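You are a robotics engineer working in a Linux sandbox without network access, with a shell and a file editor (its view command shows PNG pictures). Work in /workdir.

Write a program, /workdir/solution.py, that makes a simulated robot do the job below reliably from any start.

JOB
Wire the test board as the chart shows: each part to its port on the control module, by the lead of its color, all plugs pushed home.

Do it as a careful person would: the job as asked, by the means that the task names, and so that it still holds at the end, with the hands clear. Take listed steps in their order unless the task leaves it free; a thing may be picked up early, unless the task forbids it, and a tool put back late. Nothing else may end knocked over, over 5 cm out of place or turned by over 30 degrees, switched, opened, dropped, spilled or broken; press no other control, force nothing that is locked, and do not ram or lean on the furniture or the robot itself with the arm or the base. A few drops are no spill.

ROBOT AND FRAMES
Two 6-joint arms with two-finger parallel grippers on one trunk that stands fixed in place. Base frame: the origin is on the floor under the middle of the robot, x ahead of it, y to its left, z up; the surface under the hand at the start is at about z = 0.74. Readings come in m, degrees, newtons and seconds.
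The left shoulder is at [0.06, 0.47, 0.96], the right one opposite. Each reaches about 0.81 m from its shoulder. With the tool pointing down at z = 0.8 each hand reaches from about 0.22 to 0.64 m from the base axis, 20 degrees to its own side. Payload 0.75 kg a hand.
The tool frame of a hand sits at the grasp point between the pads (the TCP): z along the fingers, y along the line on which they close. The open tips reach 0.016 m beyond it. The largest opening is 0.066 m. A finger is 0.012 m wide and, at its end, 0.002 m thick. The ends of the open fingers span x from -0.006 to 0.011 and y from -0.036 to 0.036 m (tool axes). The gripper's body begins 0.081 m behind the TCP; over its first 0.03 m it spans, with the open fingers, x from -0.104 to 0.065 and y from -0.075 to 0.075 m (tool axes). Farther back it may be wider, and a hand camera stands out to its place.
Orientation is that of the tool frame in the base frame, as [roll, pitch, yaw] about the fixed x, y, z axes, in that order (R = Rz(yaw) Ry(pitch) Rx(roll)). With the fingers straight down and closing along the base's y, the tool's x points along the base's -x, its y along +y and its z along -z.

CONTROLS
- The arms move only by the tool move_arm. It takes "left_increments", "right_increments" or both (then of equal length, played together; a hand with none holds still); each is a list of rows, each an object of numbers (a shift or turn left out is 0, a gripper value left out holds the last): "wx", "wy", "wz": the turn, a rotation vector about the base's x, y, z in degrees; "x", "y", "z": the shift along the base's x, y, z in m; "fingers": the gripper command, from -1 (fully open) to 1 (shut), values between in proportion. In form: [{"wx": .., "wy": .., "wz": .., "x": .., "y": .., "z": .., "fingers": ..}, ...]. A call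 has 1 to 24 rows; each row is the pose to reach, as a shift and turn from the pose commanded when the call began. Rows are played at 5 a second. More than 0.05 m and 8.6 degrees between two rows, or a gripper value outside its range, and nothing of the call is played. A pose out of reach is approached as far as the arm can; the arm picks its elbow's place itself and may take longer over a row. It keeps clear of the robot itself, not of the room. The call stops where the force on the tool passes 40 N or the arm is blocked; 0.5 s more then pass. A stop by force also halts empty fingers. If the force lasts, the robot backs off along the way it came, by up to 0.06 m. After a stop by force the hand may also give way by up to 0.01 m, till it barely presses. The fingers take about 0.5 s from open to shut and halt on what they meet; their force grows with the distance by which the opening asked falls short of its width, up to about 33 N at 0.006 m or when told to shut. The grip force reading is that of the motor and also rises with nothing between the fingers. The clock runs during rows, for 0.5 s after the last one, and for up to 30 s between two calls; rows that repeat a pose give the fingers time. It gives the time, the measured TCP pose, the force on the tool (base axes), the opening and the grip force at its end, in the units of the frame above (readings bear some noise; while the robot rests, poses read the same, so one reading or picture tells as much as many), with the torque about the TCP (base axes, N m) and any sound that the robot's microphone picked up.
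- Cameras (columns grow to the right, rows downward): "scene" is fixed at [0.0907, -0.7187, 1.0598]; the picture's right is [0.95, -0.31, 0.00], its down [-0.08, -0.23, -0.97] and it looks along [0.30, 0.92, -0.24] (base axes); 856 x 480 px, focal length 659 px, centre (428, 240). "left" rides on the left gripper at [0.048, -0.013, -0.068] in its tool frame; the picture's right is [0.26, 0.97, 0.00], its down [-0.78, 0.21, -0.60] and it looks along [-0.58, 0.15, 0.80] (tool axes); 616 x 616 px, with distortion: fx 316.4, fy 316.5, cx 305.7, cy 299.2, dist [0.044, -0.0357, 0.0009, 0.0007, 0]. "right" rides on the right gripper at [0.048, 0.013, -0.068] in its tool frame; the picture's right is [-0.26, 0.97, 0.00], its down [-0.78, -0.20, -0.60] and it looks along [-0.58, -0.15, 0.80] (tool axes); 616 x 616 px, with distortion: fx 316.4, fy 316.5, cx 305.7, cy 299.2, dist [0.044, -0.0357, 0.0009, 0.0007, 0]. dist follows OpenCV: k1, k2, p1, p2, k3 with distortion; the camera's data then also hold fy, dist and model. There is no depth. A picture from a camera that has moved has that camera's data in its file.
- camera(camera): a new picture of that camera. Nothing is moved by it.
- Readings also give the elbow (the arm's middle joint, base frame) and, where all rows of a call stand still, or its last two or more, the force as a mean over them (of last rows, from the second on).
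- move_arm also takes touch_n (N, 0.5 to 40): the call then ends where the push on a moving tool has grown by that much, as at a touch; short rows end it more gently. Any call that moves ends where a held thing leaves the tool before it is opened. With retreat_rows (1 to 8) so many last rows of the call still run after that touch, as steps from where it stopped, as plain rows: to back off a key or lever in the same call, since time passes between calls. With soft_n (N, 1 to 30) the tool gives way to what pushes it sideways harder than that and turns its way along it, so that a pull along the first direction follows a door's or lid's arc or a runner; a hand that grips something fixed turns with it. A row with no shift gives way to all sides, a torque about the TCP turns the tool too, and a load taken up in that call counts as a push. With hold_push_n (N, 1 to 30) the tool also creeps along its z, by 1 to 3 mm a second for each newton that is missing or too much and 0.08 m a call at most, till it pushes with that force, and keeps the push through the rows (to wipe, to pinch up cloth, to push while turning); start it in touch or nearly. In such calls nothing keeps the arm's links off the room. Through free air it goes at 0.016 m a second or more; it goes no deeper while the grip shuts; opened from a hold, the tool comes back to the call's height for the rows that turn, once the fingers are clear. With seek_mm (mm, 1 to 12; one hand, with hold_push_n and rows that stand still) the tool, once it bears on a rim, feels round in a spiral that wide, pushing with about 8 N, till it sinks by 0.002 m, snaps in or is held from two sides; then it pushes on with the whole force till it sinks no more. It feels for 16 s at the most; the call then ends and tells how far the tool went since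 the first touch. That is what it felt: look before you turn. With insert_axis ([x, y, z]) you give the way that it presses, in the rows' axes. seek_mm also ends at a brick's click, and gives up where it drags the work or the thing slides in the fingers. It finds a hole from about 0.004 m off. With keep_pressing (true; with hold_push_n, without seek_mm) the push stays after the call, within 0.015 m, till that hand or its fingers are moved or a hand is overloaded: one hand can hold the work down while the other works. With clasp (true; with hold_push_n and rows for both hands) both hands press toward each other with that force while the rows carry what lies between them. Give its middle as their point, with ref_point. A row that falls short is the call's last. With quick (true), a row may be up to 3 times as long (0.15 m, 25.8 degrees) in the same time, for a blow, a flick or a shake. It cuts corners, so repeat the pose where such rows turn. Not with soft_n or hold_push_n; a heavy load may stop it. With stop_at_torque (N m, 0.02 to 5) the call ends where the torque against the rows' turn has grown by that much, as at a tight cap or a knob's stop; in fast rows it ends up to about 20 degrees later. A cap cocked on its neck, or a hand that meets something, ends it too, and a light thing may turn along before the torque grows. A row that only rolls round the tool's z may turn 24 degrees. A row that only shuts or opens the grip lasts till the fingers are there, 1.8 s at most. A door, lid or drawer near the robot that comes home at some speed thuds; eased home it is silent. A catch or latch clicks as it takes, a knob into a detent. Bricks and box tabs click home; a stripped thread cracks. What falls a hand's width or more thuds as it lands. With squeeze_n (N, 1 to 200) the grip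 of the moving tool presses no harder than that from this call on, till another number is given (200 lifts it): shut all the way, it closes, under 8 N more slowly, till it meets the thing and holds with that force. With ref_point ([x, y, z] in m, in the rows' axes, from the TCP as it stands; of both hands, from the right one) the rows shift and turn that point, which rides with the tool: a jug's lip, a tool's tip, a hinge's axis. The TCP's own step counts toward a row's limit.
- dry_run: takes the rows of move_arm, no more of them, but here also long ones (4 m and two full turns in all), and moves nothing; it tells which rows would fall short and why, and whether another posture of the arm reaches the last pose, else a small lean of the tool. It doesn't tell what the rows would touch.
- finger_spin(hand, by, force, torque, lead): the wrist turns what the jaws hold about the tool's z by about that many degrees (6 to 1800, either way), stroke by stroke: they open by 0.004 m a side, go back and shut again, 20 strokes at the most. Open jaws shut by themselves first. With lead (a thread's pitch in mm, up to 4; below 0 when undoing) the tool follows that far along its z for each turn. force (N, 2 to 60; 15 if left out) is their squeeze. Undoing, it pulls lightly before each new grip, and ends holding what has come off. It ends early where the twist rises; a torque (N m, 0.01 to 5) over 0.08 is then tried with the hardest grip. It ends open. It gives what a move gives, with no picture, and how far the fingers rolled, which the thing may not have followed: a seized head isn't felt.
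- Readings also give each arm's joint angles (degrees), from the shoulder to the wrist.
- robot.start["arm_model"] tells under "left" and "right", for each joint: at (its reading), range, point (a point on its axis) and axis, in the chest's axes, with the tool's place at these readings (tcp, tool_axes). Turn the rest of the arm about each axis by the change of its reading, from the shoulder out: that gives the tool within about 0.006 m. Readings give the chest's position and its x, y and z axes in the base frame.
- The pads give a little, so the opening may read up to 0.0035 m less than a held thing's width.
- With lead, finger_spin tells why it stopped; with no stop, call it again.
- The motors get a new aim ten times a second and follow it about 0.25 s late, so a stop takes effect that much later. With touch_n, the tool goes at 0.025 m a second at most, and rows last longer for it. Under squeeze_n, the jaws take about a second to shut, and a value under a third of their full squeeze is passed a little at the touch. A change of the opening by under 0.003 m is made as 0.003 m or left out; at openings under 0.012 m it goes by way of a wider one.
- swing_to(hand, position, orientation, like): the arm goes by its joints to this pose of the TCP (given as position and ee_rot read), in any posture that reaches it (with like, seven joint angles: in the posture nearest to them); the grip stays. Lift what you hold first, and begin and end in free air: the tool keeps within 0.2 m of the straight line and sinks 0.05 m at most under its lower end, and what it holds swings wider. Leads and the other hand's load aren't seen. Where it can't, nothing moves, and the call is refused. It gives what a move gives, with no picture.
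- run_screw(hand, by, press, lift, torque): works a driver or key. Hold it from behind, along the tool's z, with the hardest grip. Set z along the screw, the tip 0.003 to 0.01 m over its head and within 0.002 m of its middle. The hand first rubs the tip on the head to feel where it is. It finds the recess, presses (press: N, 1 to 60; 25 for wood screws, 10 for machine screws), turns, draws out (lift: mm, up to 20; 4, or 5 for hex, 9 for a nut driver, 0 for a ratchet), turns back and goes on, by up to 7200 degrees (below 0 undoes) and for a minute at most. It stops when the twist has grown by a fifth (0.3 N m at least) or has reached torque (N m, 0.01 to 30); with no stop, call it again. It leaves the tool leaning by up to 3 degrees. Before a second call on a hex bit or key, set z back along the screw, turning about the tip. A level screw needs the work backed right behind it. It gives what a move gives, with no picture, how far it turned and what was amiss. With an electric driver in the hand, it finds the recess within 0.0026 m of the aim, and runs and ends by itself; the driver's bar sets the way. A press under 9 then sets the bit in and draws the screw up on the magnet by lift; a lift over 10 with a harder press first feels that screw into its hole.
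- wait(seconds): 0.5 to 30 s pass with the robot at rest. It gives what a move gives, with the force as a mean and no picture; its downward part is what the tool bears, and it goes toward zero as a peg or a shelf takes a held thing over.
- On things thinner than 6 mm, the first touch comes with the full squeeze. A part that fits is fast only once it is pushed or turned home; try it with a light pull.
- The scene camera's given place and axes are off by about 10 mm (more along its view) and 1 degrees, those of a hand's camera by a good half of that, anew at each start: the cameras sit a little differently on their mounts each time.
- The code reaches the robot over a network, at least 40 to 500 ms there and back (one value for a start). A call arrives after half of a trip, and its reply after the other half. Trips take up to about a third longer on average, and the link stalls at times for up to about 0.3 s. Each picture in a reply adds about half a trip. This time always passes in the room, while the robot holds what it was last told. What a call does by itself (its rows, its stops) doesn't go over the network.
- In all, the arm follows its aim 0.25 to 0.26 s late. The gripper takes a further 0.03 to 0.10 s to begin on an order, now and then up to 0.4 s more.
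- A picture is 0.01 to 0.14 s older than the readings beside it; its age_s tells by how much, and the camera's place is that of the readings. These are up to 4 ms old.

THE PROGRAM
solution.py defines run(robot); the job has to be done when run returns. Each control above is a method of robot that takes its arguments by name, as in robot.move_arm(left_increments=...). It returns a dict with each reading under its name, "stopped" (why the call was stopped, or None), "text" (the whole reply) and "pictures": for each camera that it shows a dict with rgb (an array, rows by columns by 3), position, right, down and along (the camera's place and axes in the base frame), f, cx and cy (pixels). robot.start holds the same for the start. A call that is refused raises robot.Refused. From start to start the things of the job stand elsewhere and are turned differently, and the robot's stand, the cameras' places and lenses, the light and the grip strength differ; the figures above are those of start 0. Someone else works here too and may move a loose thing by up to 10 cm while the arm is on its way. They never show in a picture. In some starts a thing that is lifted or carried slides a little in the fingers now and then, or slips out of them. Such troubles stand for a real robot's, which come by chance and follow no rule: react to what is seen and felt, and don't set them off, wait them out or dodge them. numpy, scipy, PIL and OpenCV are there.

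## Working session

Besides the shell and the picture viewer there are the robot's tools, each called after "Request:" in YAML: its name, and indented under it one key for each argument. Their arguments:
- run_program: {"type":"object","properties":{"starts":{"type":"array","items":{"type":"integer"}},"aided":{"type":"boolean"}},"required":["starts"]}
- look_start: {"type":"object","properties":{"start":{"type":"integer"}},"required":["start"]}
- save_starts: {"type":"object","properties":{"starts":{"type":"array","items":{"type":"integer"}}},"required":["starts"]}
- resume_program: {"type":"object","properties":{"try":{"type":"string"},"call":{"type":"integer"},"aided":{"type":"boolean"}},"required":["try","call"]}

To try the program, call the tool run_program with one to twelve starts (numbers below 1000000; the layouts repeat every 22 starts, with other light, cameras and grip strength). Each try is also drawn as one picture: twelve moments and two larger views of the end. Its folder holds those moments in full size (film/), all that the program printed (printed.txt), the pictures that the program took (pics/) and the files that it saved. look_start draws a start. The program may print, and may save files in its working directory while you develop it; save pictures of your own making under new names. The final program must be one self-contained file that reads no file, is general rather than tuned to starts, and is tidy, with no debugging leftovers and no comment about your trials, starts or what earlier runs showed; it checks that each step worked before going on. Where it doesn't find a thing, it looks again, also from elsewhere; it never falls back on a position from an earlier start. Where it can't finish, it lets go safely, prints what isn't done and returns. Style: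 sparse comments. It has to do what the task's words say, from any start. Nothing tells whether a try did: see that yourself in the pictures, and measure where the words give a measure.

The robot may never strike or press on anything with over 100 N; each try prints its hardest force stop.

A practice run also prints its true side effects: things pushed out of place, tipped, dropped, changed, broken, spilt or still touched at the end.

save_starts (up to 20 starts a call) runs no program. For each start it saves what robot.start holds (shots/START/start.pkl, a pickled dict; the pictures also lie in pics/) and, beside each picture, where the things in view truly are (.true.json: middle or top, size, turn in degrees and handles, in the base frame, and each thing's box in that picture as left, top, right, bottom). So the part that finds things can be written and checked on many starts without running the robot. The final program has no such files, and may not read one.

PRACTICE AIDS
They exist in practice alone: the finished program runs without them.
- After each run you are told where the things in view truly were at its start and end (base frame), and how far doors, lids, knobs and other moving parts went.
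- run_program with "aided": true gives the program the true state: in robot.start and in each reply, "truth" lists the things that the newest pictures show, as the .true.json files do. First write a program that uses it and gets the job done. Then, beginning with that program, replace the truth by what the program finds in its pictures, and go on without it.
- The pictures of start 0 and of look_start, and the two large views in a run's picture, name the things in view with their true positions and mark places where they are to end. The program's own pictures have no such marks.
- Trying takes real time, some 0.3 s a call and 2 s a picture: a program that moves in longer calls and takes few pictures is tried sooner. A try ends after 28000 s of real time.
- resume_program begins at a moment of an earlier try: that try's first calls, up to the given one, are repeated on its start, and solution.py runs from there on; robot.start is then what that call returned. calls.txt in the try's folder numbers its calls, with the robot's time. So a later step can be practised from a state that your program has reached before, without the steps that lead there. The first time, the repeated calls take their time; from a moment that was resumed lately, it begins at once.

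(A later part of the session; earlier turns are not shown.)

```bash
cd /workdir && cat src/i_errand.py src/j_job.py
```

```text
# ---------------------------------------------------------------- one plug on its way to its socket

PLUG_WIDTHS, SIDE_WIDTHS, CABLE_WIDTHS = (0.0158, 0.0177), (0.0135, 0.0158), (-0.001, 0.0075)
AROUND_PLUG, CLOSE_AROUND, LETTING_GO, CAGE = 0.030, 0.0245, 0.027, 0.0205
FINGER_PLACES = {(back, opening, lift): 0.6 * (back is not None) + 1.4 * (opening < AROUND_PLUG) + lift ** 2 / 14
                 for back in (None, 11.5, 21.5) for opening in (AROUND_PLUG, CLOSE_AROUND) for lift in (0, 4)}
PINCHED, CROWDED = 0.0013, 65
AIMS = ((0, 0.3), (0, 1.8), (0, -1.2), (1.5, 0.8), (-1.5, 0.8))
NOSE_TIP = np.array([NOSE[1, 0] * MM, 0, 0])
DOWN = np.array([0, 0, -1.0])
PLAIN_ROLL = ((0, 0, 0, 40), (0, 0, 35, 35), (0, 0, 72, 25), (0, 0, 60, 15), (0, 0, 58, 3))  # yaw, pitch, roll, height
CURLED_ROLL = ((0, 0, 0, 40), (0, 35, 0, 40), (0, 70, 0, 40), (62, 53, 68, 35), (95, 20, 72, 25), (135, 0, 72, 25),
               (120, 0, 60, 15), (120, 0, 56, 3))


def on_side(plug):
    return abs(plug[2, 1]) > abs(plug[2, 2])


class Errand:
    """`held` is the plug's pose in the tool's frame, while it is in the fingers, and `rest` where it last lay.

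    `hint` is where to look for it.
    """

    def __init__(self, bench, colour, name):
        self.bench, self.survey, self.planner = bench, bench.survey, bench.planner
        self.colour, self.name = colour, name
        self.arm = self.held = self.hint = self.rest = None
        self.failed_grasps, self.failed_places, self.pinched = [], [], []
        self.tugs = self.failures = self.stretches = self.rolls = self.rolled = self.handed = self.doubted_grips = 0
        self.begun = self.askew = False

    @property
    def plug(self):
        return self.arm.tool @ self.held

    @property
    def pad(self):
        return apply(inv(self.held), PAD)

    @property
    def anchor(self):
        return self.bench.anchor(self.colour)

    @property
    def hands(self):
        return [arm for arm, _ in self.planner.ways_in(self.name)]

    # ------------------------------------------------------------ taking up

    def level(self, plug):
        """A lying plug's pose with its flattest side up, and without the slight leans that are only noise."""
        middle = apply(plug, MIDDLE)
        middle[2] = max(middle[2], self.survey.table + 0.004)
        pitch = np.clip(-np.arcsin(plug[2, 0]), -30 * DEG, 30 * DEG)
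        roll = np.clip(wrap(4 * np.arctan2(plug[2, 1], plug[2, 2])) / 4, -15 * DEG, 15 * DEG)
        return lying(middle, heading(plug), roll * (abs(roll) > 9 * DEG), pitch * (abs(pitch) > 5 * DEG))

    def refit(self, plug, radius, good=is_plug):
        """A sighting of the plug near where it was seen; None if it isn't there."""
        view = self.arm.look()
        images = plug_images(view, self.colour)
        fit = plug_near(view, images, slopes(view, images), apply(plug, MIDDLE), self.survey.table,
                        heading(plug) + np.arange(-18, 19, 6) * DEG, radius)
        note("  refit", round(fit.share, 2), is_plug(fit), show(view.T @ fit.T), gap(view.T @ fit.T, plug)[3:] / MM)  #D
        masks = self.bench.leads_in(view, inv(view.T) @ self.survey.board)
        return Sighting(view, fit.T, masks, self.colour) if good(fit) else None

    def finger_place(self, sightings, tilts):
        """The tilt, and where along the plug, how wide open and how high the fingers meet least else."""
        plug, choices = self.level(sightings[-1].plug), []
        for tilt, place in itertools.product(tilts, FINGER_PLACES):
            back, opening, lift = place
            X = needed_space(grasp(tilt, back, lift), opening)
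            in_board = self.planner.in_plate(apply(plug, X)) | self.planner.under_plugs(apply(plug, X))
            crowd = crowding(sightings, plug, X) + 3 * int(in_board.sum())
            if self.planner.ease(self.arm, self.arm.tool, plug @ grasp(tilt, back, lift)) < -2:
                crowd = np.inf
            cost = np.sqrt(crowd) + FINGER_PLACES[place] + 2.5 * self.failed_places.count(place) - 0.5 * tilts[tilt]
            choices.append((cost, crowd, tilt, place))
        note("  place", min(choices, key=lambda choice: choice[0])[1:], max(choices, key=lambda choice: (choice[3] == (None, AROUND_PLUG, 0), tilts[choice[2]]))[1:3])  #D
        return min(choices, key=lambda choice: choice[0])[1:]

    def take_up(self, sighting, tilts):
        """Grip a plug with one of these tilts. Tells whether it did, which it doesn't among other leads."""
        arm = self.arm
        self.bench.use(arm)
        arm.travel(backed(self.level(sighting.plug) @ grasp(max(tilts, key=tilts.get)), 0.05), 0.85, AROUND_PLUG)
        near = self.refit(sighting.plug, 0.012)
        if near is None:
            raise Failed("the plug was not where it had been seen")
        crowd, tilt, place = self.finger_place([sighting, near], tilts)
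        if crowd > CROWDED * (1 + self.tugs / 2) / (1 + 2 * self.failures):
            return False
        back, opening, lift = place
        grip = grasp(tilt, back, max(lift, 4 * on_side(near.plug)))
        arm.slide(backed(self.level(near.plug) @ grip, 0.02), 0.012, opening=opening if opening < AROUND_PLUG else None)
        plug = self.level((self.refit(near.plug, 0.005) or near).plug)
        too_low = apply(plug, corners(BODY) * MM)[:, 2].min() + MM - apply(plug @ grip, FINGER_TIPS)[:, 2].min()
        self.failed_places.append(place)
        self.shut_at(shift(z=max(0, too_low)) @ plug @ grip, (SIDE_WIDTHS[0], PLUG_WIDTHS[1]))
        self.failed_places.pop()
        self.held, self.rest = inv(grip), plug
        return True

    def shut_at(self, target, widths):
        short = self.arm.reach(target)[2]
        if short > 0.007:
            raise Failed("the fingers did not get down")
        if short > 0.003:  # The fingers can't shut while they lean on the table.
            self.arm.press([shift(z=short - 0.0015) @ target], np.zeros((1, 3)))
        self.arm.grip(0)
        note("  grip", self.arm.opening)  #D
        if not widths[0] < self.arm.opening < widths[1]:
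            raise Failed("the fingers did not close on the right thing")

    def check_grip(self):
        if self.arm.opening < SIDE_WIDTHS[0]:
            self.held = None
            raise Failed("the plug slipped out")

    def look_at_held(self):
        view = self.arm.look()
        fit = held_plug(view, self.colour, self.arm.mount @ self.held, self.pad)
        note("  in hand", round(fit.share, 2), [fit.share_of(k) for k in range(2)], untwist(inv(self.held) @ inv(self.arm.mount) @ fit.T) * U)  #D
        held = inv(self.arm.mount) @ fit.T
        plausible = norm(apply(inv(held), PAD) - self.pad) < 0.005 and norm(gap(held, self.held)[:3]) < 10 * DEG
        if fit.share > (0.45 if plausible else 0.6):
            self.held = held
        self.askew = fit.share < (0.65 if self.arm.opening > 0.0173 else 0.45 if plausible else 0.6)
        return view

    def draped(self, view):
        """Whether another lead hangs over the plug in the fingers."""
        T = self.arm.mount @ self.held
        body, whole = (view.hull(apply(T, box * MM)) for box in (corners(BODY), np.r_[corners(BODY), corners(NOSE)]))
        body &= 1 - view.hull(apply(T, corners(NOSE) * MM), 4)
        covered = [np.sum(coloured(view, colour) & (cv2.erode(body if colour == "white" else whole, disc(4)) > 0))
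                   for colour in WIRING if colour != self.colour]
        note("  draped", int(max(covered)))  #D
        return max(covered) > 200

    def lift(self):
        """Lift the plug, and draw it out from under a lead that comes up with it."""
        for _ in range(3):
            self.arm.slide(shift(z=0.04) @ self.arm.tool, 0.015)
            self.check_grip()
            if not self.draped(self.look_at_held()):
                return
            drawn = pose(p=-0.045 * self.plug[:3, 0] * [1, 1, 0] + 0.035 * DOWN) @ self.arm.tool
            if self.planner.ease(self.arm, drawn) < 0:
                return
            self.arm.slide(drawn, 0.012)

    # ------------------------------------------------------------ drawing a plug into the open by its cable

    def pinch(self, grip, opening):
        """Shut on a cable. If it arches above the pads, try higher up, and at last just close the fingers under it."""
        for height in (0, 0.008, 0.016):
            self.shut_at(backed(grip, height), CABLE_WIDTHS)
            if self.arm.opening > PINCHED:
                return
            self.arm.grip(opening)
        self.shut_at(grip, CABLE_WIDTHS)

    def tug(self, sighting, seen):
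        table, anchor = self.survey.table, self.anchor
        cable = [row for row in sighting.cable(table) if anchor is None or norm(row[1:3] - anchor[:2]) > 0.07]
        untried = [row for row in cable if all(norm(row[1:3] - place) > 0.02 for place in self.pinched[-3:])]
        room = self.bench.room(self.colour)
        x, y, _ = apply(inv(self.survey.board), sighting.middle) / MM
        hangs = not seen and (x < TABLE_SPACE[0][0] or y < TABLE_SPACE[0][1])
        swing = self.planner.swing(sighting.plug, cable, anchor) if hangs else None
        plan = swing or self.planner.tug(sighting.plug, untried, anchor, room) or self.planner.tug(sighting.plug, cable, anchor, room)
        self.tugs += 1
        if plan is None:
            raise Failed("the cable can't be reached")
        self.arm, grip, opening, angle, pull = plan
        note(" tug", self.colour, show(sighting.plug), self.arm.side, (apply(grip, FINGER_END) / MM).round(), "yaw", round(heading(grip @ tilted(0)) / DEG), "tilt", round(np.arccos(-grip[2, 2]) / DEG), "opening", round(opening, 3), pull / MM)  #D
        self.pinched.append(apply(grip, FINGER_END)[:2])
        self.bench.use(self.arm)
        self.arm.travel(backed(grip, 0.04), 0.85, opening)
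        view = self.arm.look()
        plan = cv2.GaussianBlur(Map.of(view, np.float32(coloured(view, self.colour)), table + 0.003), (0, 0), 1.5)
        along, across = np.array([np.cos(angle), np.sin(angle), 0]), np.array([-np.sin(angle), np.cos(angle), 0])
        offsets = np.arange(-14, 15) * MM
        score = sum(plan[tuple(Map.cell(apply(grip, FINGER_END) + s * MM * along + np.outer(offsets, across)).T)]
                    for s in range(-8, 9, 4))
        note("  cable", round(score.max(), 1), offsets[score.argmax()] / MM)  #D
        if score.max() < 1.5:
            raise Failed("the cable was not where it had been seen")
        grip = pose(p=offsets[score.argmax()] * across) @ grip
        self.arm.slide(backed(grip, 0.02), 0.01)
        self.pinch(grip, opening)
        top = 0.09 if swing else 0.028
        arc = ((0.05, 0.012), (0.3, top), (0.9, top), (1, 0.006))
        self.arm.glide([pose(p=s * pull - height * DOWN) @ grip for s, height in arc], 0.012, touch_n=25)
        note("  pulled", self.arm.opening)  #D
        self.hint = (sighting.middle + pull)[:2]
        self.let_go()

    # ------------------------------------------------------------ laying down

    def carry(self, plug):
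        stopped = self.arm.travel(plug @ inv(self.held), self.survey.table + 0.085, step=0.022)
        self.hint = self.arm.tool[:2, 3]
        self.check_grip()
        if stopped:
            raise Failed("the lead or the hand caught on something")

    def spot(self, turns, worth=lambda spot: 0, plug=None):
        def total(spot):
            T = spot @ inv(self.held)
            winds_up = abs(inverse(self.arm.side, T)[5] - self.arm.joints[5]) > 240 * DEG
            return 3 * min(self.planner.ease_above(self.arm, T) - 3, 0) - 60 * winds_up + worth(spot)

        plug = self.plug if plug is None else plug
        spot = self.planner.spot(plug, self.anchor, self.bench.room(self.colour), turns, total)
        if spot is None:
            raise Failed("there was no place to lay the plug down")
        note("  spot", show(spot), round(total(spot), 1))  #D
        return spot

    def let_go(self, opening=LETTING_GO):
        self.arm.relax()
        self.arm.grip(max(opening, self.arm.opening))
        self.arm.slide(backed(self.arm.tool, 0.05), 0.02)
        self.held = None

    def lay_down(self, spot):
        self.carry(shift(z=0.012) @ spot)
        self.arm.reach(spot @ inv(self.held))
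        self.let_go()

    def straighten(self, sighting):
        """Draw the kinks out of a lead whose other end is home. Tells whether the arm got far enough for it."""
        bend = sighting.bend(self.survey.table, self.anchor)
        cost, poses = self.planner.stretch(self.arm, self.rest, self.held, self.anchor, bend)
        note("  straighten", round(cost, 1), "bend", round(bend / DEG), poses and show(poses[-1] @ self.held))  #D
        stopped = not poses or self.arm.glide(poses, 0.012, touch_n=22)
        note("  taut", round(norm(apply(self.plug, [BOOT_END * MM, 0, 0]) - self.anchor) / MM, 1), self.arm.reply[self.arm.side + "_ft_force"], stopped)  #D
        self.arm.look()  #D
        self.hint = self.arm.tool[:2, 3]
        self.check_grip()
        return cost < 8 and not stopped

    def roll_over(self, bend, rollings):
        """Set the plug down past its tipping point, if possible the other way round than last time."""
        def path(spot, rolling, way):
            poses = []
            for yaw, pitch, roll, height in rolling:
                turned = turn("z", way * yaw * DEG) @ turn("y", pitch * DEG) @ turn("x", way * roll * DEG)
                T = shift(z=height * MM) @ spot @ about(MIDDLE, turned) @ inv(self.held)
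                lowest = apply(T, HAND_POINTS)[:, 2].min() - self.survey.table
                poses.append(shift(z=max(0, min(10, height - 1) * MM - lowest)) @ T)
            return poses

        def worth(spot, rolling, way):
            poses, to_board = path(spot, rolling, way), inv(self.survey.board)
            from_sockets = -max(apply(to_board @ T, HAND_POINTS)[:, 0].max() for T in poses[-2:]) / MM - 40
            from_trunk = min(backed(T, HAND)[0, 3] for T in poses) / MM - 205
            ease = min(from_sockets / 3, from_trunk / 3)
            ease = ease if ease < -12 else min(ease, self.planner.ease(self.arm, *poses))
            outward = max(0, abs((to_board @ spot)[1, 3] - 0.03) - 0.24)
            if self.anchor is not None:
                outward += 4 * max(0, norm(apply(poses[-3] @ self.held, [-0.05, 0, 0]) - self.anchor) - CABLE_LENGTH)
            kinked = np.cos(heading(spot) - heading(straight)) < 0.7
            return (3 * min(ease - 1, 0) - 60 * norm((spot - straight)[:2, 3]) - 200 * outward - 7 * kinked
                    - 20 * (way == self.rolled) - 10 * rollings.index(rolling)
                    + 1.5 * (np.cos(heading(spot) + way * rolling[-1][0] * DEG) - 1))

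        choices = list(itertools.product(rollings, (1, -1)))
        straight = self.plug @ about(MIDDLE, turn("z", -bend))
        spot = self.spot(range(-60, 61, 30), lambda spot: max(worth(spot, *choice) for choice in choices), straight)
        rolling, way = max(choices, key=lambda choice: worth(spot, *choice))
< truncated lines 278-319 >
... too far, so that the plug doesn't spring away.
        """
        ways = self.planner.ways_in(self.name)
        grip = grasp(max((way for way in ways if way[0] is self.arm), key=ways.get)[1])
        halfway = moved(grip, gap(inv(self.held), grip) / 2)
        spot = self.spot(-heading(self.plug) / DEG * np.array([0, 0.25, 0.5, 0.75, 1]), lambda spot: 3 * min(
            self.planner.ease_above(self.arm, spot @ inv(self.held), spot @ halfway, spot @ grip) - 3, 0))
        x, y, _ = apply(spot, MIDDLE) - apply(self.rest, TRAIL)
        beyond = np.clip(1.5 * wrap(heading(spot) - np.arctan2(y, x)), -28 * DEG, 28 * DEG)
        bent = [shift(z=0.012) @ spot @ about(MIDDLE, turn("z", share * beyond)) for share in (1, 0.5, 0)]
        note("  retilt", round(np.arctan2(self.held[2, 0], -self.held[2, 2]) / DEG), round(np.arccos(-grip[2, 2]) / DEG), round(beyond / DEG), [self.planner.ease(self.arm, plug @ inv(self.held), spot @ inv(self.held)) > 0 for plug in bent].count(False))  #D
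        self.carry(max(bent, key=lambda plug: self.planner.ease(self.arm, plug @ inv(self.held), spot @ inv(self.held)) > 0))
        self.arm.reach(spot @ inv(self.held))
        self.arm.grip(CAGE)
        self.held = None
        self.arm.slide(shift(z=0.002) @ spot @ grip, 0.004)
        seen = self.refit(spot, 0.012, lambda fit: fit.share > 0.7 and fit.count > 20)
        plugs = [self.level(seen.plug), lying(seen.middle, heading(spot))] if seen else []
        plugs = [plug for plug in plugs if self.planner.ease(self.arm, plug @ grip) > -1]
        if not plugs:
            self.let_go()
            return False
        self.shut_at(plugs[0] @ grip, PLUG_WIDTHS)
        self.held, self.rest = inv(grip), plugs[0]
        self.lift()
        return True

    # ------------------------------------------------------------ plugging in

    def ready(self, enough=1.0):
        """Whether the plug is held by its middle, and at a tilt with which the arm reaches its socket."""
        x, _, z = self.pad / MM
        ease = self.planner.ease(self.arm, self.survey.socket(self.name) @ inv(self.held))
        note("  pad", self.pad / MM, "ease", round(ease, 1))  #D
        return -24.5 < x < -8 and -5 < z < 6 and ease > min(enough, max(self.planner.ways_in(self.name).values()) - 1.3)

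    def at_socket(self, socket, depth, y=0.0, z=0.0):
        """The plug with its nose so many millimetres into the socket and off its middle."""
        skew = self.planner.skew(self.arm, socket, self.held)
        return socket @ shift(depth * MM, y * MM, z * MM) @ skew @ pose(p=-NOSE_TIP)

    def locate(self, socket=None):
        """The plug in the fingers and its socket, both from one picture. An unseen socket stays where it was."""
        view = self.look_at_held()
        outline = np.r_[corners(BODY), corners(NOSE), corners([[-50, -4, -4], [-28, 4, 4]])] * MM
        view.blocked |= view.hull(apply(self.arm.mount @ self.held, outline), 3)
        fit = self.bench.fit_board(self.arm, view)
        if fit and socket is None:
            self.survey.add(self.arm, view, fit)
        if fit and (socket is None or fit.count > 100 or fit.share_of(list(SOCKETS).index(self.name))[0] >= 10):
            socket = view.T @ fit.T @ shift(y=SOCKETS[self.name] * MM)
        note("  board", fit and (fit.count, round(fit.share, 2), fit.share_of(list(SOCKETS).index(self.name))), "plug", socket is None or untwist(inv(socket) @ self.plug) * U)  #D
        return socket

    def approach(self):
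        """Carry the plug before its socket, and give the socket's pose as it is seen from there."""
        for depth, height in ((-26, 0), (-18, 0), (-60, 20)):
            self.carry(self.at_socket(self.survey.socket(self.name), depth, z=height))
            socket = self.locate()
            if socket is not None:
                return socket
        raise Failed("the socket was not seen")

    def depth(self, socket):
        return apply(inv(socket) @ self.plug, NOSE_TIP)[0] / MM

    def press(self, socket, places, forces):
        self.arm.press([self.at_socket(socket, *place) @ inv(self.held) for place in places],
                       np.outer(np.broadcast_to(forces, len(places)), socket[:3, 0]))
        note("   press", np.max(forces), apply(inv(socket) @ self.plug, NOSE_TIP) / MM, untwist(inv(socket) @ self.plug)[:3] / DEG, self.arm.reply[self.arm.side + "_ft_force"], round(self.arm.read[1] / DEG, 1))  #D

    def stir(self, socket, depth, radius, force, steps=12):
        """Push along the socket while the nose goes round a small circle."""
        angles = np.linspace(0, 2 * np.pi, steps + 1)
        places = [(depth, radius * np.cos(a), radius * np.sin(a)) for a in angles] + [(depth,)]
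        self.press(socket, places, np.minimum(force, 6 + 4 * np.arange(len(places))))

    def enter(self, socket):
        """Feel the nose into the slot."""
        self.press(socket, [(-2,), (-1,), (0,), (1,), (2,), (2,), (2,)], [0, 0, 0, 0, 1, 3, 5])
        for radius in (1.3, 2.6):
            if self.depth(socket) < 4:
                self.stir(socket, 2.5, radius, 6)
            if self.depth(socket) > 1.8:
                self.stir(socket, self.depth(socket) + 2.5, 0.8, 11, 6)
            if self.arm.snapped or self.depth(socket) > 4.8:
                return True
        return False

    def push_home(self, socket):
        """Push harder and harder until the plug snaps in, and then on to the bottom."""
        for force in (16, 22, 26, 28, 31):
            if not self.arm.snapped:
                self.stir(socket, min(10.5, self.depth(socket) + 3), 0.6, force, 6)
        if self.arm.snapped:
            self.stir(socket, 10.5, 0.3, 18, 5)
        return self.arm.snapped

    def insert(self):
        """Tells whether the held plug snapped home. Where its nose misses the slot, it aims a little elsewhere."""
        socket = self.approach()
        for depth in (-17, -10):
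            if not self.ready(0):
                return False
            self.arm.slide(self.at_socket(socket, depth) @ inv(self.held), 0.004)
            socket = self.locate(socket)
        for y, z in AIMS:
            aim = socket @ shift(0, y * MM, z * MM)
            self.arm.slide(self.at_socket(aim, -4) @ inv(self.held), 0.004)
            self.arm.snapped = False
            entered = self.enter(aim)
            if entered and self.push_home(aim):
                return True
            self.arm.relax()
            self.arm.slide(pose(p=-(self.depth(aim) + 12) * MM * aim[:3, 0]) @ self.arm.tool, 0.005)
            self.check_grip()
            socket = self.locate(socket)
            if entered:
                raise Failed("the plug did not go home")
        return False

    def inspect(self):
        """Look at a plug that was put in, and push it again unless it is seen to be home. Tells whether it was."""
        ways = self.planner.ways_in(self.name)
        self.arm, tilt = max(ways, key=ways.get)
        self.bench.use(self.arm)
        self.arm.travel(backed(self.survey.socket(self.name) @ grasp(tilt), 0.05), HIGH, AROUND_PLUG)
        view, board = self.bench.see(self.arm)
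        out = self.bench.stands_out(view, board, self.name)
        if out is not None and out < (1.3 if any(arm.popped for arm in self.survey.arms) else 2.6):
            return True
        socket = view.T @ board @ shift(y=SOCKETS[self.name] * MM)
        plug = socket @ shift(-(out or 0) * MM)
        self.arm.slide(backed(plug @ grasp(tilt), 0.022), 0.01)
        self.arm.snapped = False
        try:
            self.shut_at(plug @ grasp(tilt), (SIDE_WIDTHS[0], 0.025))
            self.held = inv(self.arm.tool) @ plug
            self.push_home(socket)
        except Failed as why:
            note("FAILED", self.colour, self.name, "inspection", why)  #D
            if self.arm.opening < SIDE_WIDTHS[0]:
                del self.bench.seated[self.name]
        self.let_go()
        return False

    # ------------------------------------------------------------ the steps in their order

    def choose(self, sighting):
        """The best arm for a plug and the worth of its good tilts, shunning those that have failed."""
        plug, sideways = self.level(sighting.plug), on_side(sighting.plug)
        costs = dict.fromkeys(self.survey.arms, 0)
        if sideways and self.anchor is not None:
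            bend = sighting.bend(self.survey.table, self.anchor)
            costs = {arm: self.planner.stretch(arm, plug, inv(grasp(15)), self.anchor, bend)[0] for arm in costs}
        options = {(arm, tilt): worth - costs[arm] - sum(12 * np.exp(-abs(tilt - failed) / 15)
                                                         for other, failed in self.failed_grasps if other is arm)
                   for (arm, tilt), worth in self.planner.grasps(plug, self.name, sideways).items()}
        if not options:
            return None, {}
        best = max(options, key=options.get)
        return best[0], {tilt: worth for (arm, tilt), worth in options.items() if arm is best[0] and worth > options[best] - 4}

    def bring(self, sighting):
        """Take the held plug into its socket, or to where it can be taken up better. Tells whether it is home."""
        if self.arm.opening < PLUG_WIDTHS[0]:
            self.lay_flat(sighting)
            return False
        self.lift()
        if self.anchor is not None and abs(sighting.bend(self.survey.table)) > 70 * DEG:
            self.straighten(sighting)
        for _ in range(4 if self.arm in self.hands else 0):
            self.doubted_grips += self.askew
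            if self.askew and self.doubted_grips % 3:
                break
            if not self.ready():
                if not self.regrip():
                    return False
            elif self.insert():
                self.let_go()
                return True
        self.hand_over()
        return False

    def recover(self):
        """Let go of what is in the fingers, on the table."""
        if self.held is not None:
            try:
                self.lay_down(shift(z=0.006) @ self.spot((0,)))
            except Failed:
                self.let_go()
        elif self.arm is not None:
            self.let_go()

    def step(self, sighting, seen=True):
        """One go at a loose plug, or at its cable if the plug isn't seen. Tells whether it is home."""
        self.hint, self.begun = sighting.middle[:2], True
        self.arm, tilts = self.choose(sighting) if seen else (None, {})
        note(" take", self.colour, show(sighting.plug), self.arm and self.arm.side, tilts and max(tilts, key=tilts.get), "for", self.name)  #D
        try:
            if tilts and self.failures < 2 and self.take_up(sighting, tilts):
                return self.bring(sighting)
            self.failures, tilts = 0, {}
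            self.tug(sighting, seen)
        except Failed as why:
            note("FAILED", self.colour, self.name, why)  #D
            if tilts:
                self.failures += 1
                self.failed_grasps.append((self.arm, max(tilts, key=tilts.get)))
            self.recover()
        return False

# ---------------------------------------------------------------- the job

def expected_place(bench, colour, name):
    """Where the loose plug for a socket was last seen, drawn after the lead's other end if that is home."""
    side = np.sign(2 * SOCKETS[name] - sum(map(SOCKETS.get, WIRING[colour])))
    place = max(bench.last_seen[colour], key=lambda place: side * place[1], default=None)
    anchor = bench.anchor(colour)
    if place is None or anchor is None:
        return place
    return anchor[:2] + (place - anchor[:2]) * min(1, 0.345 / norm(place - anchor[:2]))


def find_end(bench, errand):
    """A sighting of the loose plug for a socket, well in view: of two, the one on the socket's side."""
    colour = errand.colour
    side = np.sign(SOCKETS[errand.name] - SOCKETS[WIRING[colour][1]])
    found = bench.scan({colour: 1}, errand.hint, errand.hands)[colour]
    if len(found) == 1 and side * np.sin(heading(found[0].plug)) < 0 and not errand.begun and bench.anchor(colour) is None:
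        found = bench.scan({colour: 2}, errand.hint, errand.hands)[colour] or found
    if not found:
        return None
    if not errand.begun:
        best = max(found, key=lambda sighting: side * sighting.middle[1])
    else:
        best = min(found, key=lambda sighting: norm(sighting.middle[:2] - errand.hint))
    if best.shows(apply(best.plug, corners([[-75, -28, 0], [15, 28, 0]]) * MM))[1].any():
        again = bench.look_at(best.middle[:2], [colour], errand.hands).get(colour, [])
        best = next((sighting for sighting in again if norm(sighting.middle - best.middle) < 0.03), best)
    return best


def attend(bench, errand):
    """Go at one plug until it is home."""
    if not errand.begun:
        errand.hint = expected_place(bench, errand.colour, errand.name)
    unseen = 0
    for _ in range(10):
        if errand.name in bench.seated or unseen == 3 or bench.out_of_time:
            return
        checkpoint(bench)  #D
        seen = find_end(bench, errand)
        sighting = seen or bench.loose_end(errand.colour, errand.hands)
        unseen += seen is None
        if sighting is None:
            return
        if errand.step(sighting, seen is not None):
            bench.seated[errand.name] = errand.colour
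            note("SEATED", errand.colour, errand.name, round(errand.arm.reply["t"]))  #D


def work(bench):
    """Wire the leads until a round of inspection finds all plugs home.

    Each goes into its part first, so that it is pulled and not pushed over the table.
    """
    errands = {name: Errand(bench, colour, name) for colour, names in WIRING.items() for name in names}
    doubts = dict.fromkeys(SOCKETS, 0)
    for _ in range(5):
        for errand in errands.values():
            attend(bench, errand)
        checkpoint(bench)  #D
        doubted = [name for name in SOCKETS if name in bench.seated and doubts[name] < 2 and not errands[name].inspect()]
        note("DOUBTED", doubted)  #D
        for name in doubted:
            doubts[name] = doubts[name] + 1 if name in bench.seated else 0
        if not doubted and (len(bench.seated) == len(SOCKETS) or bench.out_of_time):
            return


def run(robot):
    bench = Bench(robot)
    try:
        bench.calibrate()
        bench.last_seen = {colour: [sighting.middle[:2] for sighting in found]
                           for colour, found in bench.scan(dict.fromkeys(WIRING, 2)).items()}
        work(bench)
    except (Failed, robot.Refused) as why:
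        print("Stopped:", why)
    for arm in bench.arms.values():
        with contextlib.suppress(Failed):
            bench.park(arm)
    missing = [f"{colour} to {name}" for colour, names in WIRING.items() for name in names if name not in bench.seated]
    print("Not done: " + ", ".join(missing) if missing else "All ten plugs are home.")
```

```bash
cd /workdir && mkdir -p old/src_030 && cp src/* old/src_030/ && sed -n 270,325p src/i_errand.py
```

```text
            return (3 * min(ease - 1, 0) - 60 * norm((spot - straight)[:2, 3]) - 200 * outward - 7 * kinked
                    - 20 * (way == self.rolled) - 10 * rollings.index(rolling)
                    + 1.5 * (np.cos(heading(spot) + way * rolling[-1][0] * DEG) - 1))

        choices = list(itertools.product(rollings, (1, -1)))
        straight = self.plug @ about(MIDDLE, turn("z", -bend))
        spot = self.spot(range(-60, 61, 30), lambda spot: max(worth(spot, *choice) for choice in choices), straight)
        rolling, way = max(choices, key=lambda choice: worth(spot, *choice))
        if worth(spot, rolling, way) < -45:
            raise Failed("there was no room to roll the plug over")
        note("  roll", "curled" if rolling[-1][0] else "plain", way, "bend", round(bend / DEG), round(worth(spot, rolling, way), 1), "anchored", self.anchor is not None)  #D
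        poses, self.rolled = path(spot, rolling, way), way
        self.carry(poses[0] @ self.held)
        if not self.arm.glide(poses[1:-1], 0.02):
            self.arm.reach(poses[-1])
        self.let_go(0.022)

    def lay_flat(self, sighting):
        """Roll a plug off its side. Kinks that hold it there are drawn out first, or else bent flatwise."""
        bend = sighting.bend(self.survey.table)
        self.rolled = self.rolled or np.sign(bend)
        if self.anchor is not None and abs(bend) > 40 * DEG:
            self.stretches += 1
            if not self.straighten(sighting) and self.stretches % 3:
                self.lay_down(self.spot((0,)))
                return
            bend = 0
        self.rolls += 1
        self.roll_over(bend, [PLAIN_ROLL] * int(self.rolls % 4 in (1, 2) and abs(bend) < 40 * DEG) + [CURLED_ROLL])

    def hand_over(self):
        """Lay the plug where the hand that serves its socket gets at it."""
        ways = self.planner.ways_in(self.name)
        taker = max(ways, key=ways.get)[0]
        tilts = sorted(tilt for each, tilt in ways if each is taker)

        def ease(spot, tilt):
            return min(0, min(self.planner.ease_above(taker, spot @ about(MIDDLE, turn("z", a * DEG)) @ grasp(tilt))
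                              for a in (-25, 25)) - 6)

        def worth(spot):
            return 2 * self.handed * max(ease(spot, 0), ease(spot, 20)) + max(-5, ease(spot, tilts[0]))

        self.handed += 1
        self.lay_down(self.spot((-20, 0, 20) if self.handed == 1 else (-40, -20, 0, 20, 40), worth))

    def regrip(self):
        """Set the plug down between barely open fingers, and grip it as its socket needs. Tells whether it did.

        Its cable is first bent a little too far, so that the plug doesn't spring away.
        """
        ways = self.planner.ways_in(self.name)
        grip = grasp(max((way for way in ways if way[0] is self.arm), key=ways.get)[1])
        halfway = moved(grip, gap(inv(self.held), grip) / 2)
        spot = self.spot(-heading(self.plug) / DEG * np.array([0, 0.25, 0.5, 0.75, 1]), lambda spot: 3 * min(
            self.planner.ease_above(self.arm, spot @ inv(self.held), spot @ halfway, spot @ grip) - 3, 0))
```

```bash
cd /workdir && cat src/g_plan.py
```

```text
# ---------------------------------------------------------------- which hand can do what

PAD, FINGER_END = np.array([3.7, 0, 11.5]) * MM, np.array([4.8, 0, 16]) * MM
FINGER_TIPS = np.array([[x, y, 16] for x in (-0.3, 10) for y in (-17, 17)]) * MM
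HAND_POINTS = np.array([[x, s * y, z] for s in (1, -1) for x, y, z in (
    (-8, 28, -8), (14, 28, -8), (-22, 45, -46), (22, 45, -46), (-28, 75, -81), (28, 75, -81),
    (-104, 30, -81), (66, 34, -57))]) * MM
HAND_SPHERES = np.array([[x, s * y, z, radius] for s in (1, -1) for x, y, z, radius in (
    (4, 11, 10, 37), (-15, 58, -91, 45), (12, 63, -90, 40), (86, 7, -102, 0), (-111, 23, -171, 0), (0, 0, -205, 12))]) * MM
TRAIL = np.array([-0.14, 0, 0])  # About here, behind a plug that is moved, its cable stays put.
CABLE_LENGTH = 0.354
TRUNK_FRONT = 0.154
OBSTACLES = np.r_[BOARD_BODIES, np.array([[[27, PLATE_ENDS[0], -38], [120, PLATE_ENDS[1], 30]],
                                          [[125, -500, -38], [400, 500, 300]],
                                          [[-35, 430, -38], [120, 700, 95]]]) * MM]
SOCKET_TILTS = range(10, 41, 5)
TABLE_TILTS = range(-20, 41, 5)


def grasp(tilt, back=None, lift=0):
    """The tool in a plug's frame. A strongly tilted hand is for far sockets and grips farther back."""
    back = np.interp(tilt, (25, 40), (15.5, 18.5)) if back is None else back
    return shift(-back * MM, 0, (0.5 + lift) * MM) @ tilted(tilt * DEG) @ pose(p=-PAD)


def backed(T, distance):
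    return T @ shift(z=-distance)


def finger_space(opening, height):
    """Points in and between the ends of the open fingers."""
    half = opening / MM / 2 + 2.5
    return np.array([[x, y, 16 - up] for up in np.arange(0, height, 2.5) for y in np.linspace(-half, half, 15)
                     for x in np.arange(-0.3 - 0.35 * up, 11 + 0.2 * up, 2.5)]) * MM


def needed_space(grip, opening):
    """Points (plug's frame) that must be free: between the open fingers, and over the plug ahead of them."""
    ahead = np.mgrid[apply(grip, PAD)[0] / MM:11:2.5, -5:6:2.5, 10:40:2.5].reshape(3, -1).T
    X = np.r_[apply(grip, finger_space(opening, 42)) / MM, ahead]
    return X[(np.abs(X[:, 1]) > BODY[1, 1] + 1) | (X[:, 2] > BODY[1, 2] + 1)] * MM


def around_cable(slant):
    return (0.016 + 0.010 * abs(np.sin(slant * DEG))) / np.cos(slant * DEG)


class Planner:
    def __init__(self, survey, seated):
        self.survey, self.seated = survey, seated

    def clearance(self, T):
        """Millimetres between the hand at this pose and what stands on the bench."""
        X = apply(inv(self.survey.board) @ T, HAND_POINTS)
        outside = np.maximum(OBSTACLES[:, :1] - X, X - OBSTACLES[:, 1:]).max(2)
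        return float(min(outside.min(), X[:, 2].min() + SOCKET_HEIGHT) / MM)

    def in_plate(self, X):
        """Which of these points lie in the plate that the sockets stand on."""
        x, y, z = apply(inv(self.survey.board), X).T / MM
        return (x > PLATE_FRONT) & (PLATE_ENDS[0] < y) & (y < PLATE_ENDS[1]) & (z < PLATE_TOP)

    def under_plugs(self, X):
        """Which of these points a finger can't come down on for a plug that is home."""
        x, y, _ = apply(inv(self.survey.board), X).T / MM
        return (x > BOOT_END - 10) & np.any([np.abs(y - SOCKETS[name]) < 18 for name in self.seated], 0)

    def ease(self, arm, *poses):
        """How comfortably the arm goes through these poses, close to each other; below 0 it doesn't."""
        ease, rolls = 8.0, []
        for T in poses:
            q = inverse(arm.side, T)
            from_shoulder = norm((T[:3, 3] - SHOULDER[arm.side])[:2]) - 0.2
            spheres = apply(forward(arm.side, q - arm.offsets), HAND_SPHERES[:, :3])
            from_trunk = np.min(spheres[:, 0] - HAND_SPHERES[:, 3]) - TRUNK_FRONT
            ease = min(ease, arm.margin(q), self.clearance(T), from_shoulder / MM, from_trunk / MM)
            rolls.append(q[5])
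        return ease - 40 * bool(np.any(np.abs(np.diff(rolls)) > np.pi))

    def ease_above(self, arm, *poses):
        return self.ease(arm, backed(poses[0], 0.05), *poses, *(backed(T, 0.05) for T in poses[1:][-1:]))

    def ways_in(self, name):
        """The arms and tilts that serve a socket, with how well they do."""
        socket = self.survey.socket(name)
        ways = {(arm, tilt): min(self.ease(arm, socket @ shift(x, 0, z) @ grasp(tilt))
                                 for x, z in ((0, 0), (-0.035, 0.035)))
                for arm in self.survey.arms for tilt in SOCKET_TILTS}
        enough = min(4.0, max(ways.values()) - 0.8)
        return {way: ease - 0.05 * abs(way[1] - 22) for way, ease in ways.items() if ease >= enough}

    def skew(self, arm, socket, held):
        """The slight turn of the plug that keeps the shoulder short of its stop at a far socket."""
        for angle in np.arange(0, 3.6, 0.5) * DEG * (-1 if arm.side == "left" else 1):
            q = inverse(arm.side, socket @ shift(-3 * MM) @ turn("z", angle) @ inv(held))
            if q[1] - arm.offsets[1] < HIGHEST[1] - 1 * DEG:
                break
        return turn("z", angle)

    def grasps(self, plug, name, sideways):
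        """The arms and tilts with which a plug can be taken up, and what each is worth."""
        ways = self.ways_in(name)
        inserting = {arm for arm, _ in ways}
        options = {}
        for arm, tilt in itertools.product(self.survey.arms, TABLE_TILTS):
            ease = self.ease_above(arm, plug @ grasp(tilt))
            if ease > 1:
                worth = 30 + ways[arm, tilt] if (arm, tilt) in ways else 18 * (arm in inserting) - 0.1 * abs(tilt - 20)
                options[arm, tilt] = (-0.3 * abs(tilt - 15) if sideways else worth) + min(ease, 5)
        return options

    def lookout(self, arm, place):
        """The steepest pose from which the hand's camera has a place on the table in plain view."""
        for tilt, yaw in itertools.product((-10, 0, 10, 20, 30), (0, 20, -20)):
            T = backed(stance(place[0] - 0.02, place[1], self.survey.table, yaw, tilt), 0.23)
            if self.ease(arm, T) > 2:
                return T, tilt
        return None, np.inf

    def cable_grip(self, plug, place, angle, pull):
        """The cost, arm, pose and opening for taking a plug's cable where it runs at this angle."""
        options = []
        for arm, flip, slant, tilt in itertools.product(self.survey.arms, (0, 180), range(-60, 61, 15), (0, -12, 12, -24, -33)):
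            yaw, opening = wrap(angle + (flip + slant) * DEG), around_cable(slant)
            T = flat(*place, yaw) @ tilted(tilt * DEG) @ pose(p=-FINGER_END)
            tips = apply(T, FINGER_TIPS * [1, (opening + 0.012) / 0.034, 1])
            raised = self.in_plate(tips).any()
            if not self.under_plugs(tips).any():
                options.append(((slant / 20) ** 2 + abs(tilt) / 8 + abs(yaw) + 25 * raised, arm,
                                shift(z=raised * (SOCKET_HEIGHT + PLATE_TOP * MM)) @ T, opening))
        for cost, arm, T, opening in sorted(options, key=lambda option: option[0]):
            if self.ease_above(arm, T, pose(p=pull) @ T) > 1:
                X = apply(inv(plug) @ T, finger_space(opening + 0.008, 22)) / MM
                if not np.any(np.all((X > BODY[0] - [9, 4, 9]) & (X < BODY[1] + [14, 4, 4]), 1)):
                    return cost, arm, T, opening
        return np.inf, None, None, None

    def tug(self, plug, cable, anchor, room):
        """How to pull a cable, given as rows of length, x, y and angle, so that its plug comes to lie free."""
        def free(places, enough):
            return np.minimum(room[tuple(Map.cell(places).T)], enough)

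        middle, to_board = apply(plug, MIDDLE), inv(self.survey.board)
        angles, lengths = (grid.ravel() for grid in np.meshgrid(np.arange(0, 360, 20) * DEG, (0.04, 0.06, 0.08, 0.11)))
        pulls = np.c_[np.cos(angles), np.sin(angles), 0 * angles] * lengths[:, None]
        choices = []
        for length, x, y, angle in cable:
            place = np.array([x, y, self.survey.table])
            ends = place + pulls
            taut = np.minimum(1, norm(middle - place) / np.linalg.norm(middle - ends, axis=1, keepdims=True))
            trailing = ends + (middle - ends) * taut
            lands = trailing + np.exp(-(length / 0.06) ** 2) * (middle + pulls - trailing)
            x, y, _ = apply(to_board, lands).T
            astray = np.max([0.285 - lands[:, 0], 0.25 - ends[:, 0], x + 0.075, np.abs(y - 0.02) - 0.3, 0 * x], 0)
            if anchor is not None:
                reach = max(norm(place - anchor), 0.31 - length)
                astray += 3 * np.maximum(np.linalg.norm(ends - anchor, axis=1) - reach, 0)
            crossing = np.mean([free(start + s * (end - start), 10) for start, end in ((place, ends), (middle, lands))
                                for s in (0.25, 0.5, 0.75, 1)], 0)
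            backward = np.maximum((ends - trailing)[:, 0] / norm(middle - place) - 0.2, 0) * min(1, length / 0.08) ** 2
            worth = (free(lands, 36) + 5 * free(place, 16) + 2 * crossing - 800 * astray - 50 * lengths - 60 * length
                     - 40 * np.maximum(-np.cos(angles - angle) - 0.2, 0) - 40 * backward)
            choices.append((worth.max(), place, angle, pulls[worth.argmax()]))
        best, best_worth = None, -np.inf
        for worth, place, angle, pull in sorted(choices, key=lambda choice: -choice[0]):
            if worth < best_worth:
                break
            cost, *grip = self.cable_grip(plug, place, angle, pull)
            if worth - cost > best_worth:
                best, best_worth = (*grip, angle, pull), worth - cost
        return best

    def swing(self, plug, cable, anchor):
        """How to swing a lead about its anchor, so that a plug that hangs over the table's edge comes to lie on it."""
        options = []
        for (length, x, y, angle), way in itertools.product(cable, (-118, -108, 108, 118)):
            place, line = np.array([x, y, self.survey.table]), flat(*anchor[:2], self.survey.table, way * DEG)
            reach = min(cable[-1][0] - length + norm(cable[-1][1:3] - anchor[:2]), CABLE_LENGTH - length) - 0.015
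            pull = apply(line, [reach, 0, 0]) - place
            if abs(apply(inv(self.survey.board) @ line, [CABLE_LENGTH, 0, 0])[1] - 0.05) < 0.32:
                options.append((length + norm(pull) / 4, place, angle, pull))
        for _, place, angle, pull in sorted(options, key=lambda option: option[0]):
            cost, *grip = self.cable_grip(plug, place, angle, pull)
            if cost < np.inf:
                return (*grip, angle, pull)
        return None

    def stretch(self, arm, plug, held, anchor, bend):
        """The cost and the hand's poses for turning a plug out of its cable's bend and drawing the lead taut."""
        x, y, _ = apply(plug, [BOOT_END * MM, 0, 0]) - anchor
        start = np.array([np.hypot(x, y), np.arctan2(y, x), bend])

        def path(length, angle, kink):
            end = np.array([max(start[0], length - 0.03), start[1] + wrap(angle - start[1]), kink])
            return [flat(*anchor[:2], self.survey.table + 0.055, a) @ shift(r) @ turn("z", b) @ shift(-BOOT_END * MM) @ inv(held)
                    for r, a, b in [*np.linspace(start, end, 7), (length, *end[1:])]]

        options, kinks = [], [*np.arange(-100, 101, 20) * DEG, 0.7 * bend, bend]
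        for short, angle, kink in itertools.product((0, 0.04, 0.09), np.arange(0, 360, 5) * DEG, kinks):
            boot = apply(flat(*anchor, angle), [CABLE_LENGTH - short, 0, 0])
            x, y, _ = apply(inv(self.survey.board), boot)
            if boot[0] > 0.25 and x < -0.09 and abs(y - 0.02) < 0.3 and (short or abs(kink) < 90 * DEG):
                options.append((200 * short + 6 * abs(kink) + 25 * abs(x + 0.18), CABLE_LENGTH - short, angle, kink))
        for cost, *end in sorted(options):
            if self.ease(arm, path(*end)[-1]) > 1 and self.ease(arm, *path(*end)) > 0:
                return cost, path(*end)
        return 50, []

    def spot(self, plug, anchor, room, turns, worth):
        """A free place on the table near a plug, within its lead's reach of the anchor, by `worth`."""
        middle, board, trail = apply(plug, MIDDLE), self.survey.board, apply(plug, TRAIL)
        farthest = 1.0 if anchor is None else np.clip(norm((middle - anchor)[:2]) - 0.01, 0.3, 0.345)
        spots = []
        for x, y, change in itertools.product(np.arange(-0.26, -0.079, 0.015), np.arange(-0.29, 0.33, 0.015), turns):
            place = apply(board, [x, y, 0.008 - SOCKET_HEIGHT])
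            way = norm((place - middle)[:2])
            if place[0] < 0.275 or way > 0.3 or (anchor is not None and norm((place - anchor)[:2]) > farthest):
                continue
            spot = lying(place, heading(plug) + change * DEG)
            free = room[tuple(Map.cell(apply(spot, [[0.005, 0, 0], [-0.014, 0, 0], [-0.035, 0, 0]])).T)].min()
            x, y, _ = apply(inv(spot), trail)
            kink = 2 * np.arctan2(abs(y), -x) + 100 * max(0, 0.11 - np.hypot(x, y))
            over_edge = max(0, -0.3 - apply(inv(board) @ spot, [0.05, 0, 0])[0])
            spots.append((0.5 * min(free, 28) + min(free, 14) - 40 * way - kink - 300 * over_edge, spot))
        best, best_worth = None, -np.inf
        for value, spot in sorted(spots, key=lambda s: -s[0]):
            if value < best_worth:
                break
            value += worth(spot)
            if value > best_worth:
                best, best_worth = spot, value
        return best
```

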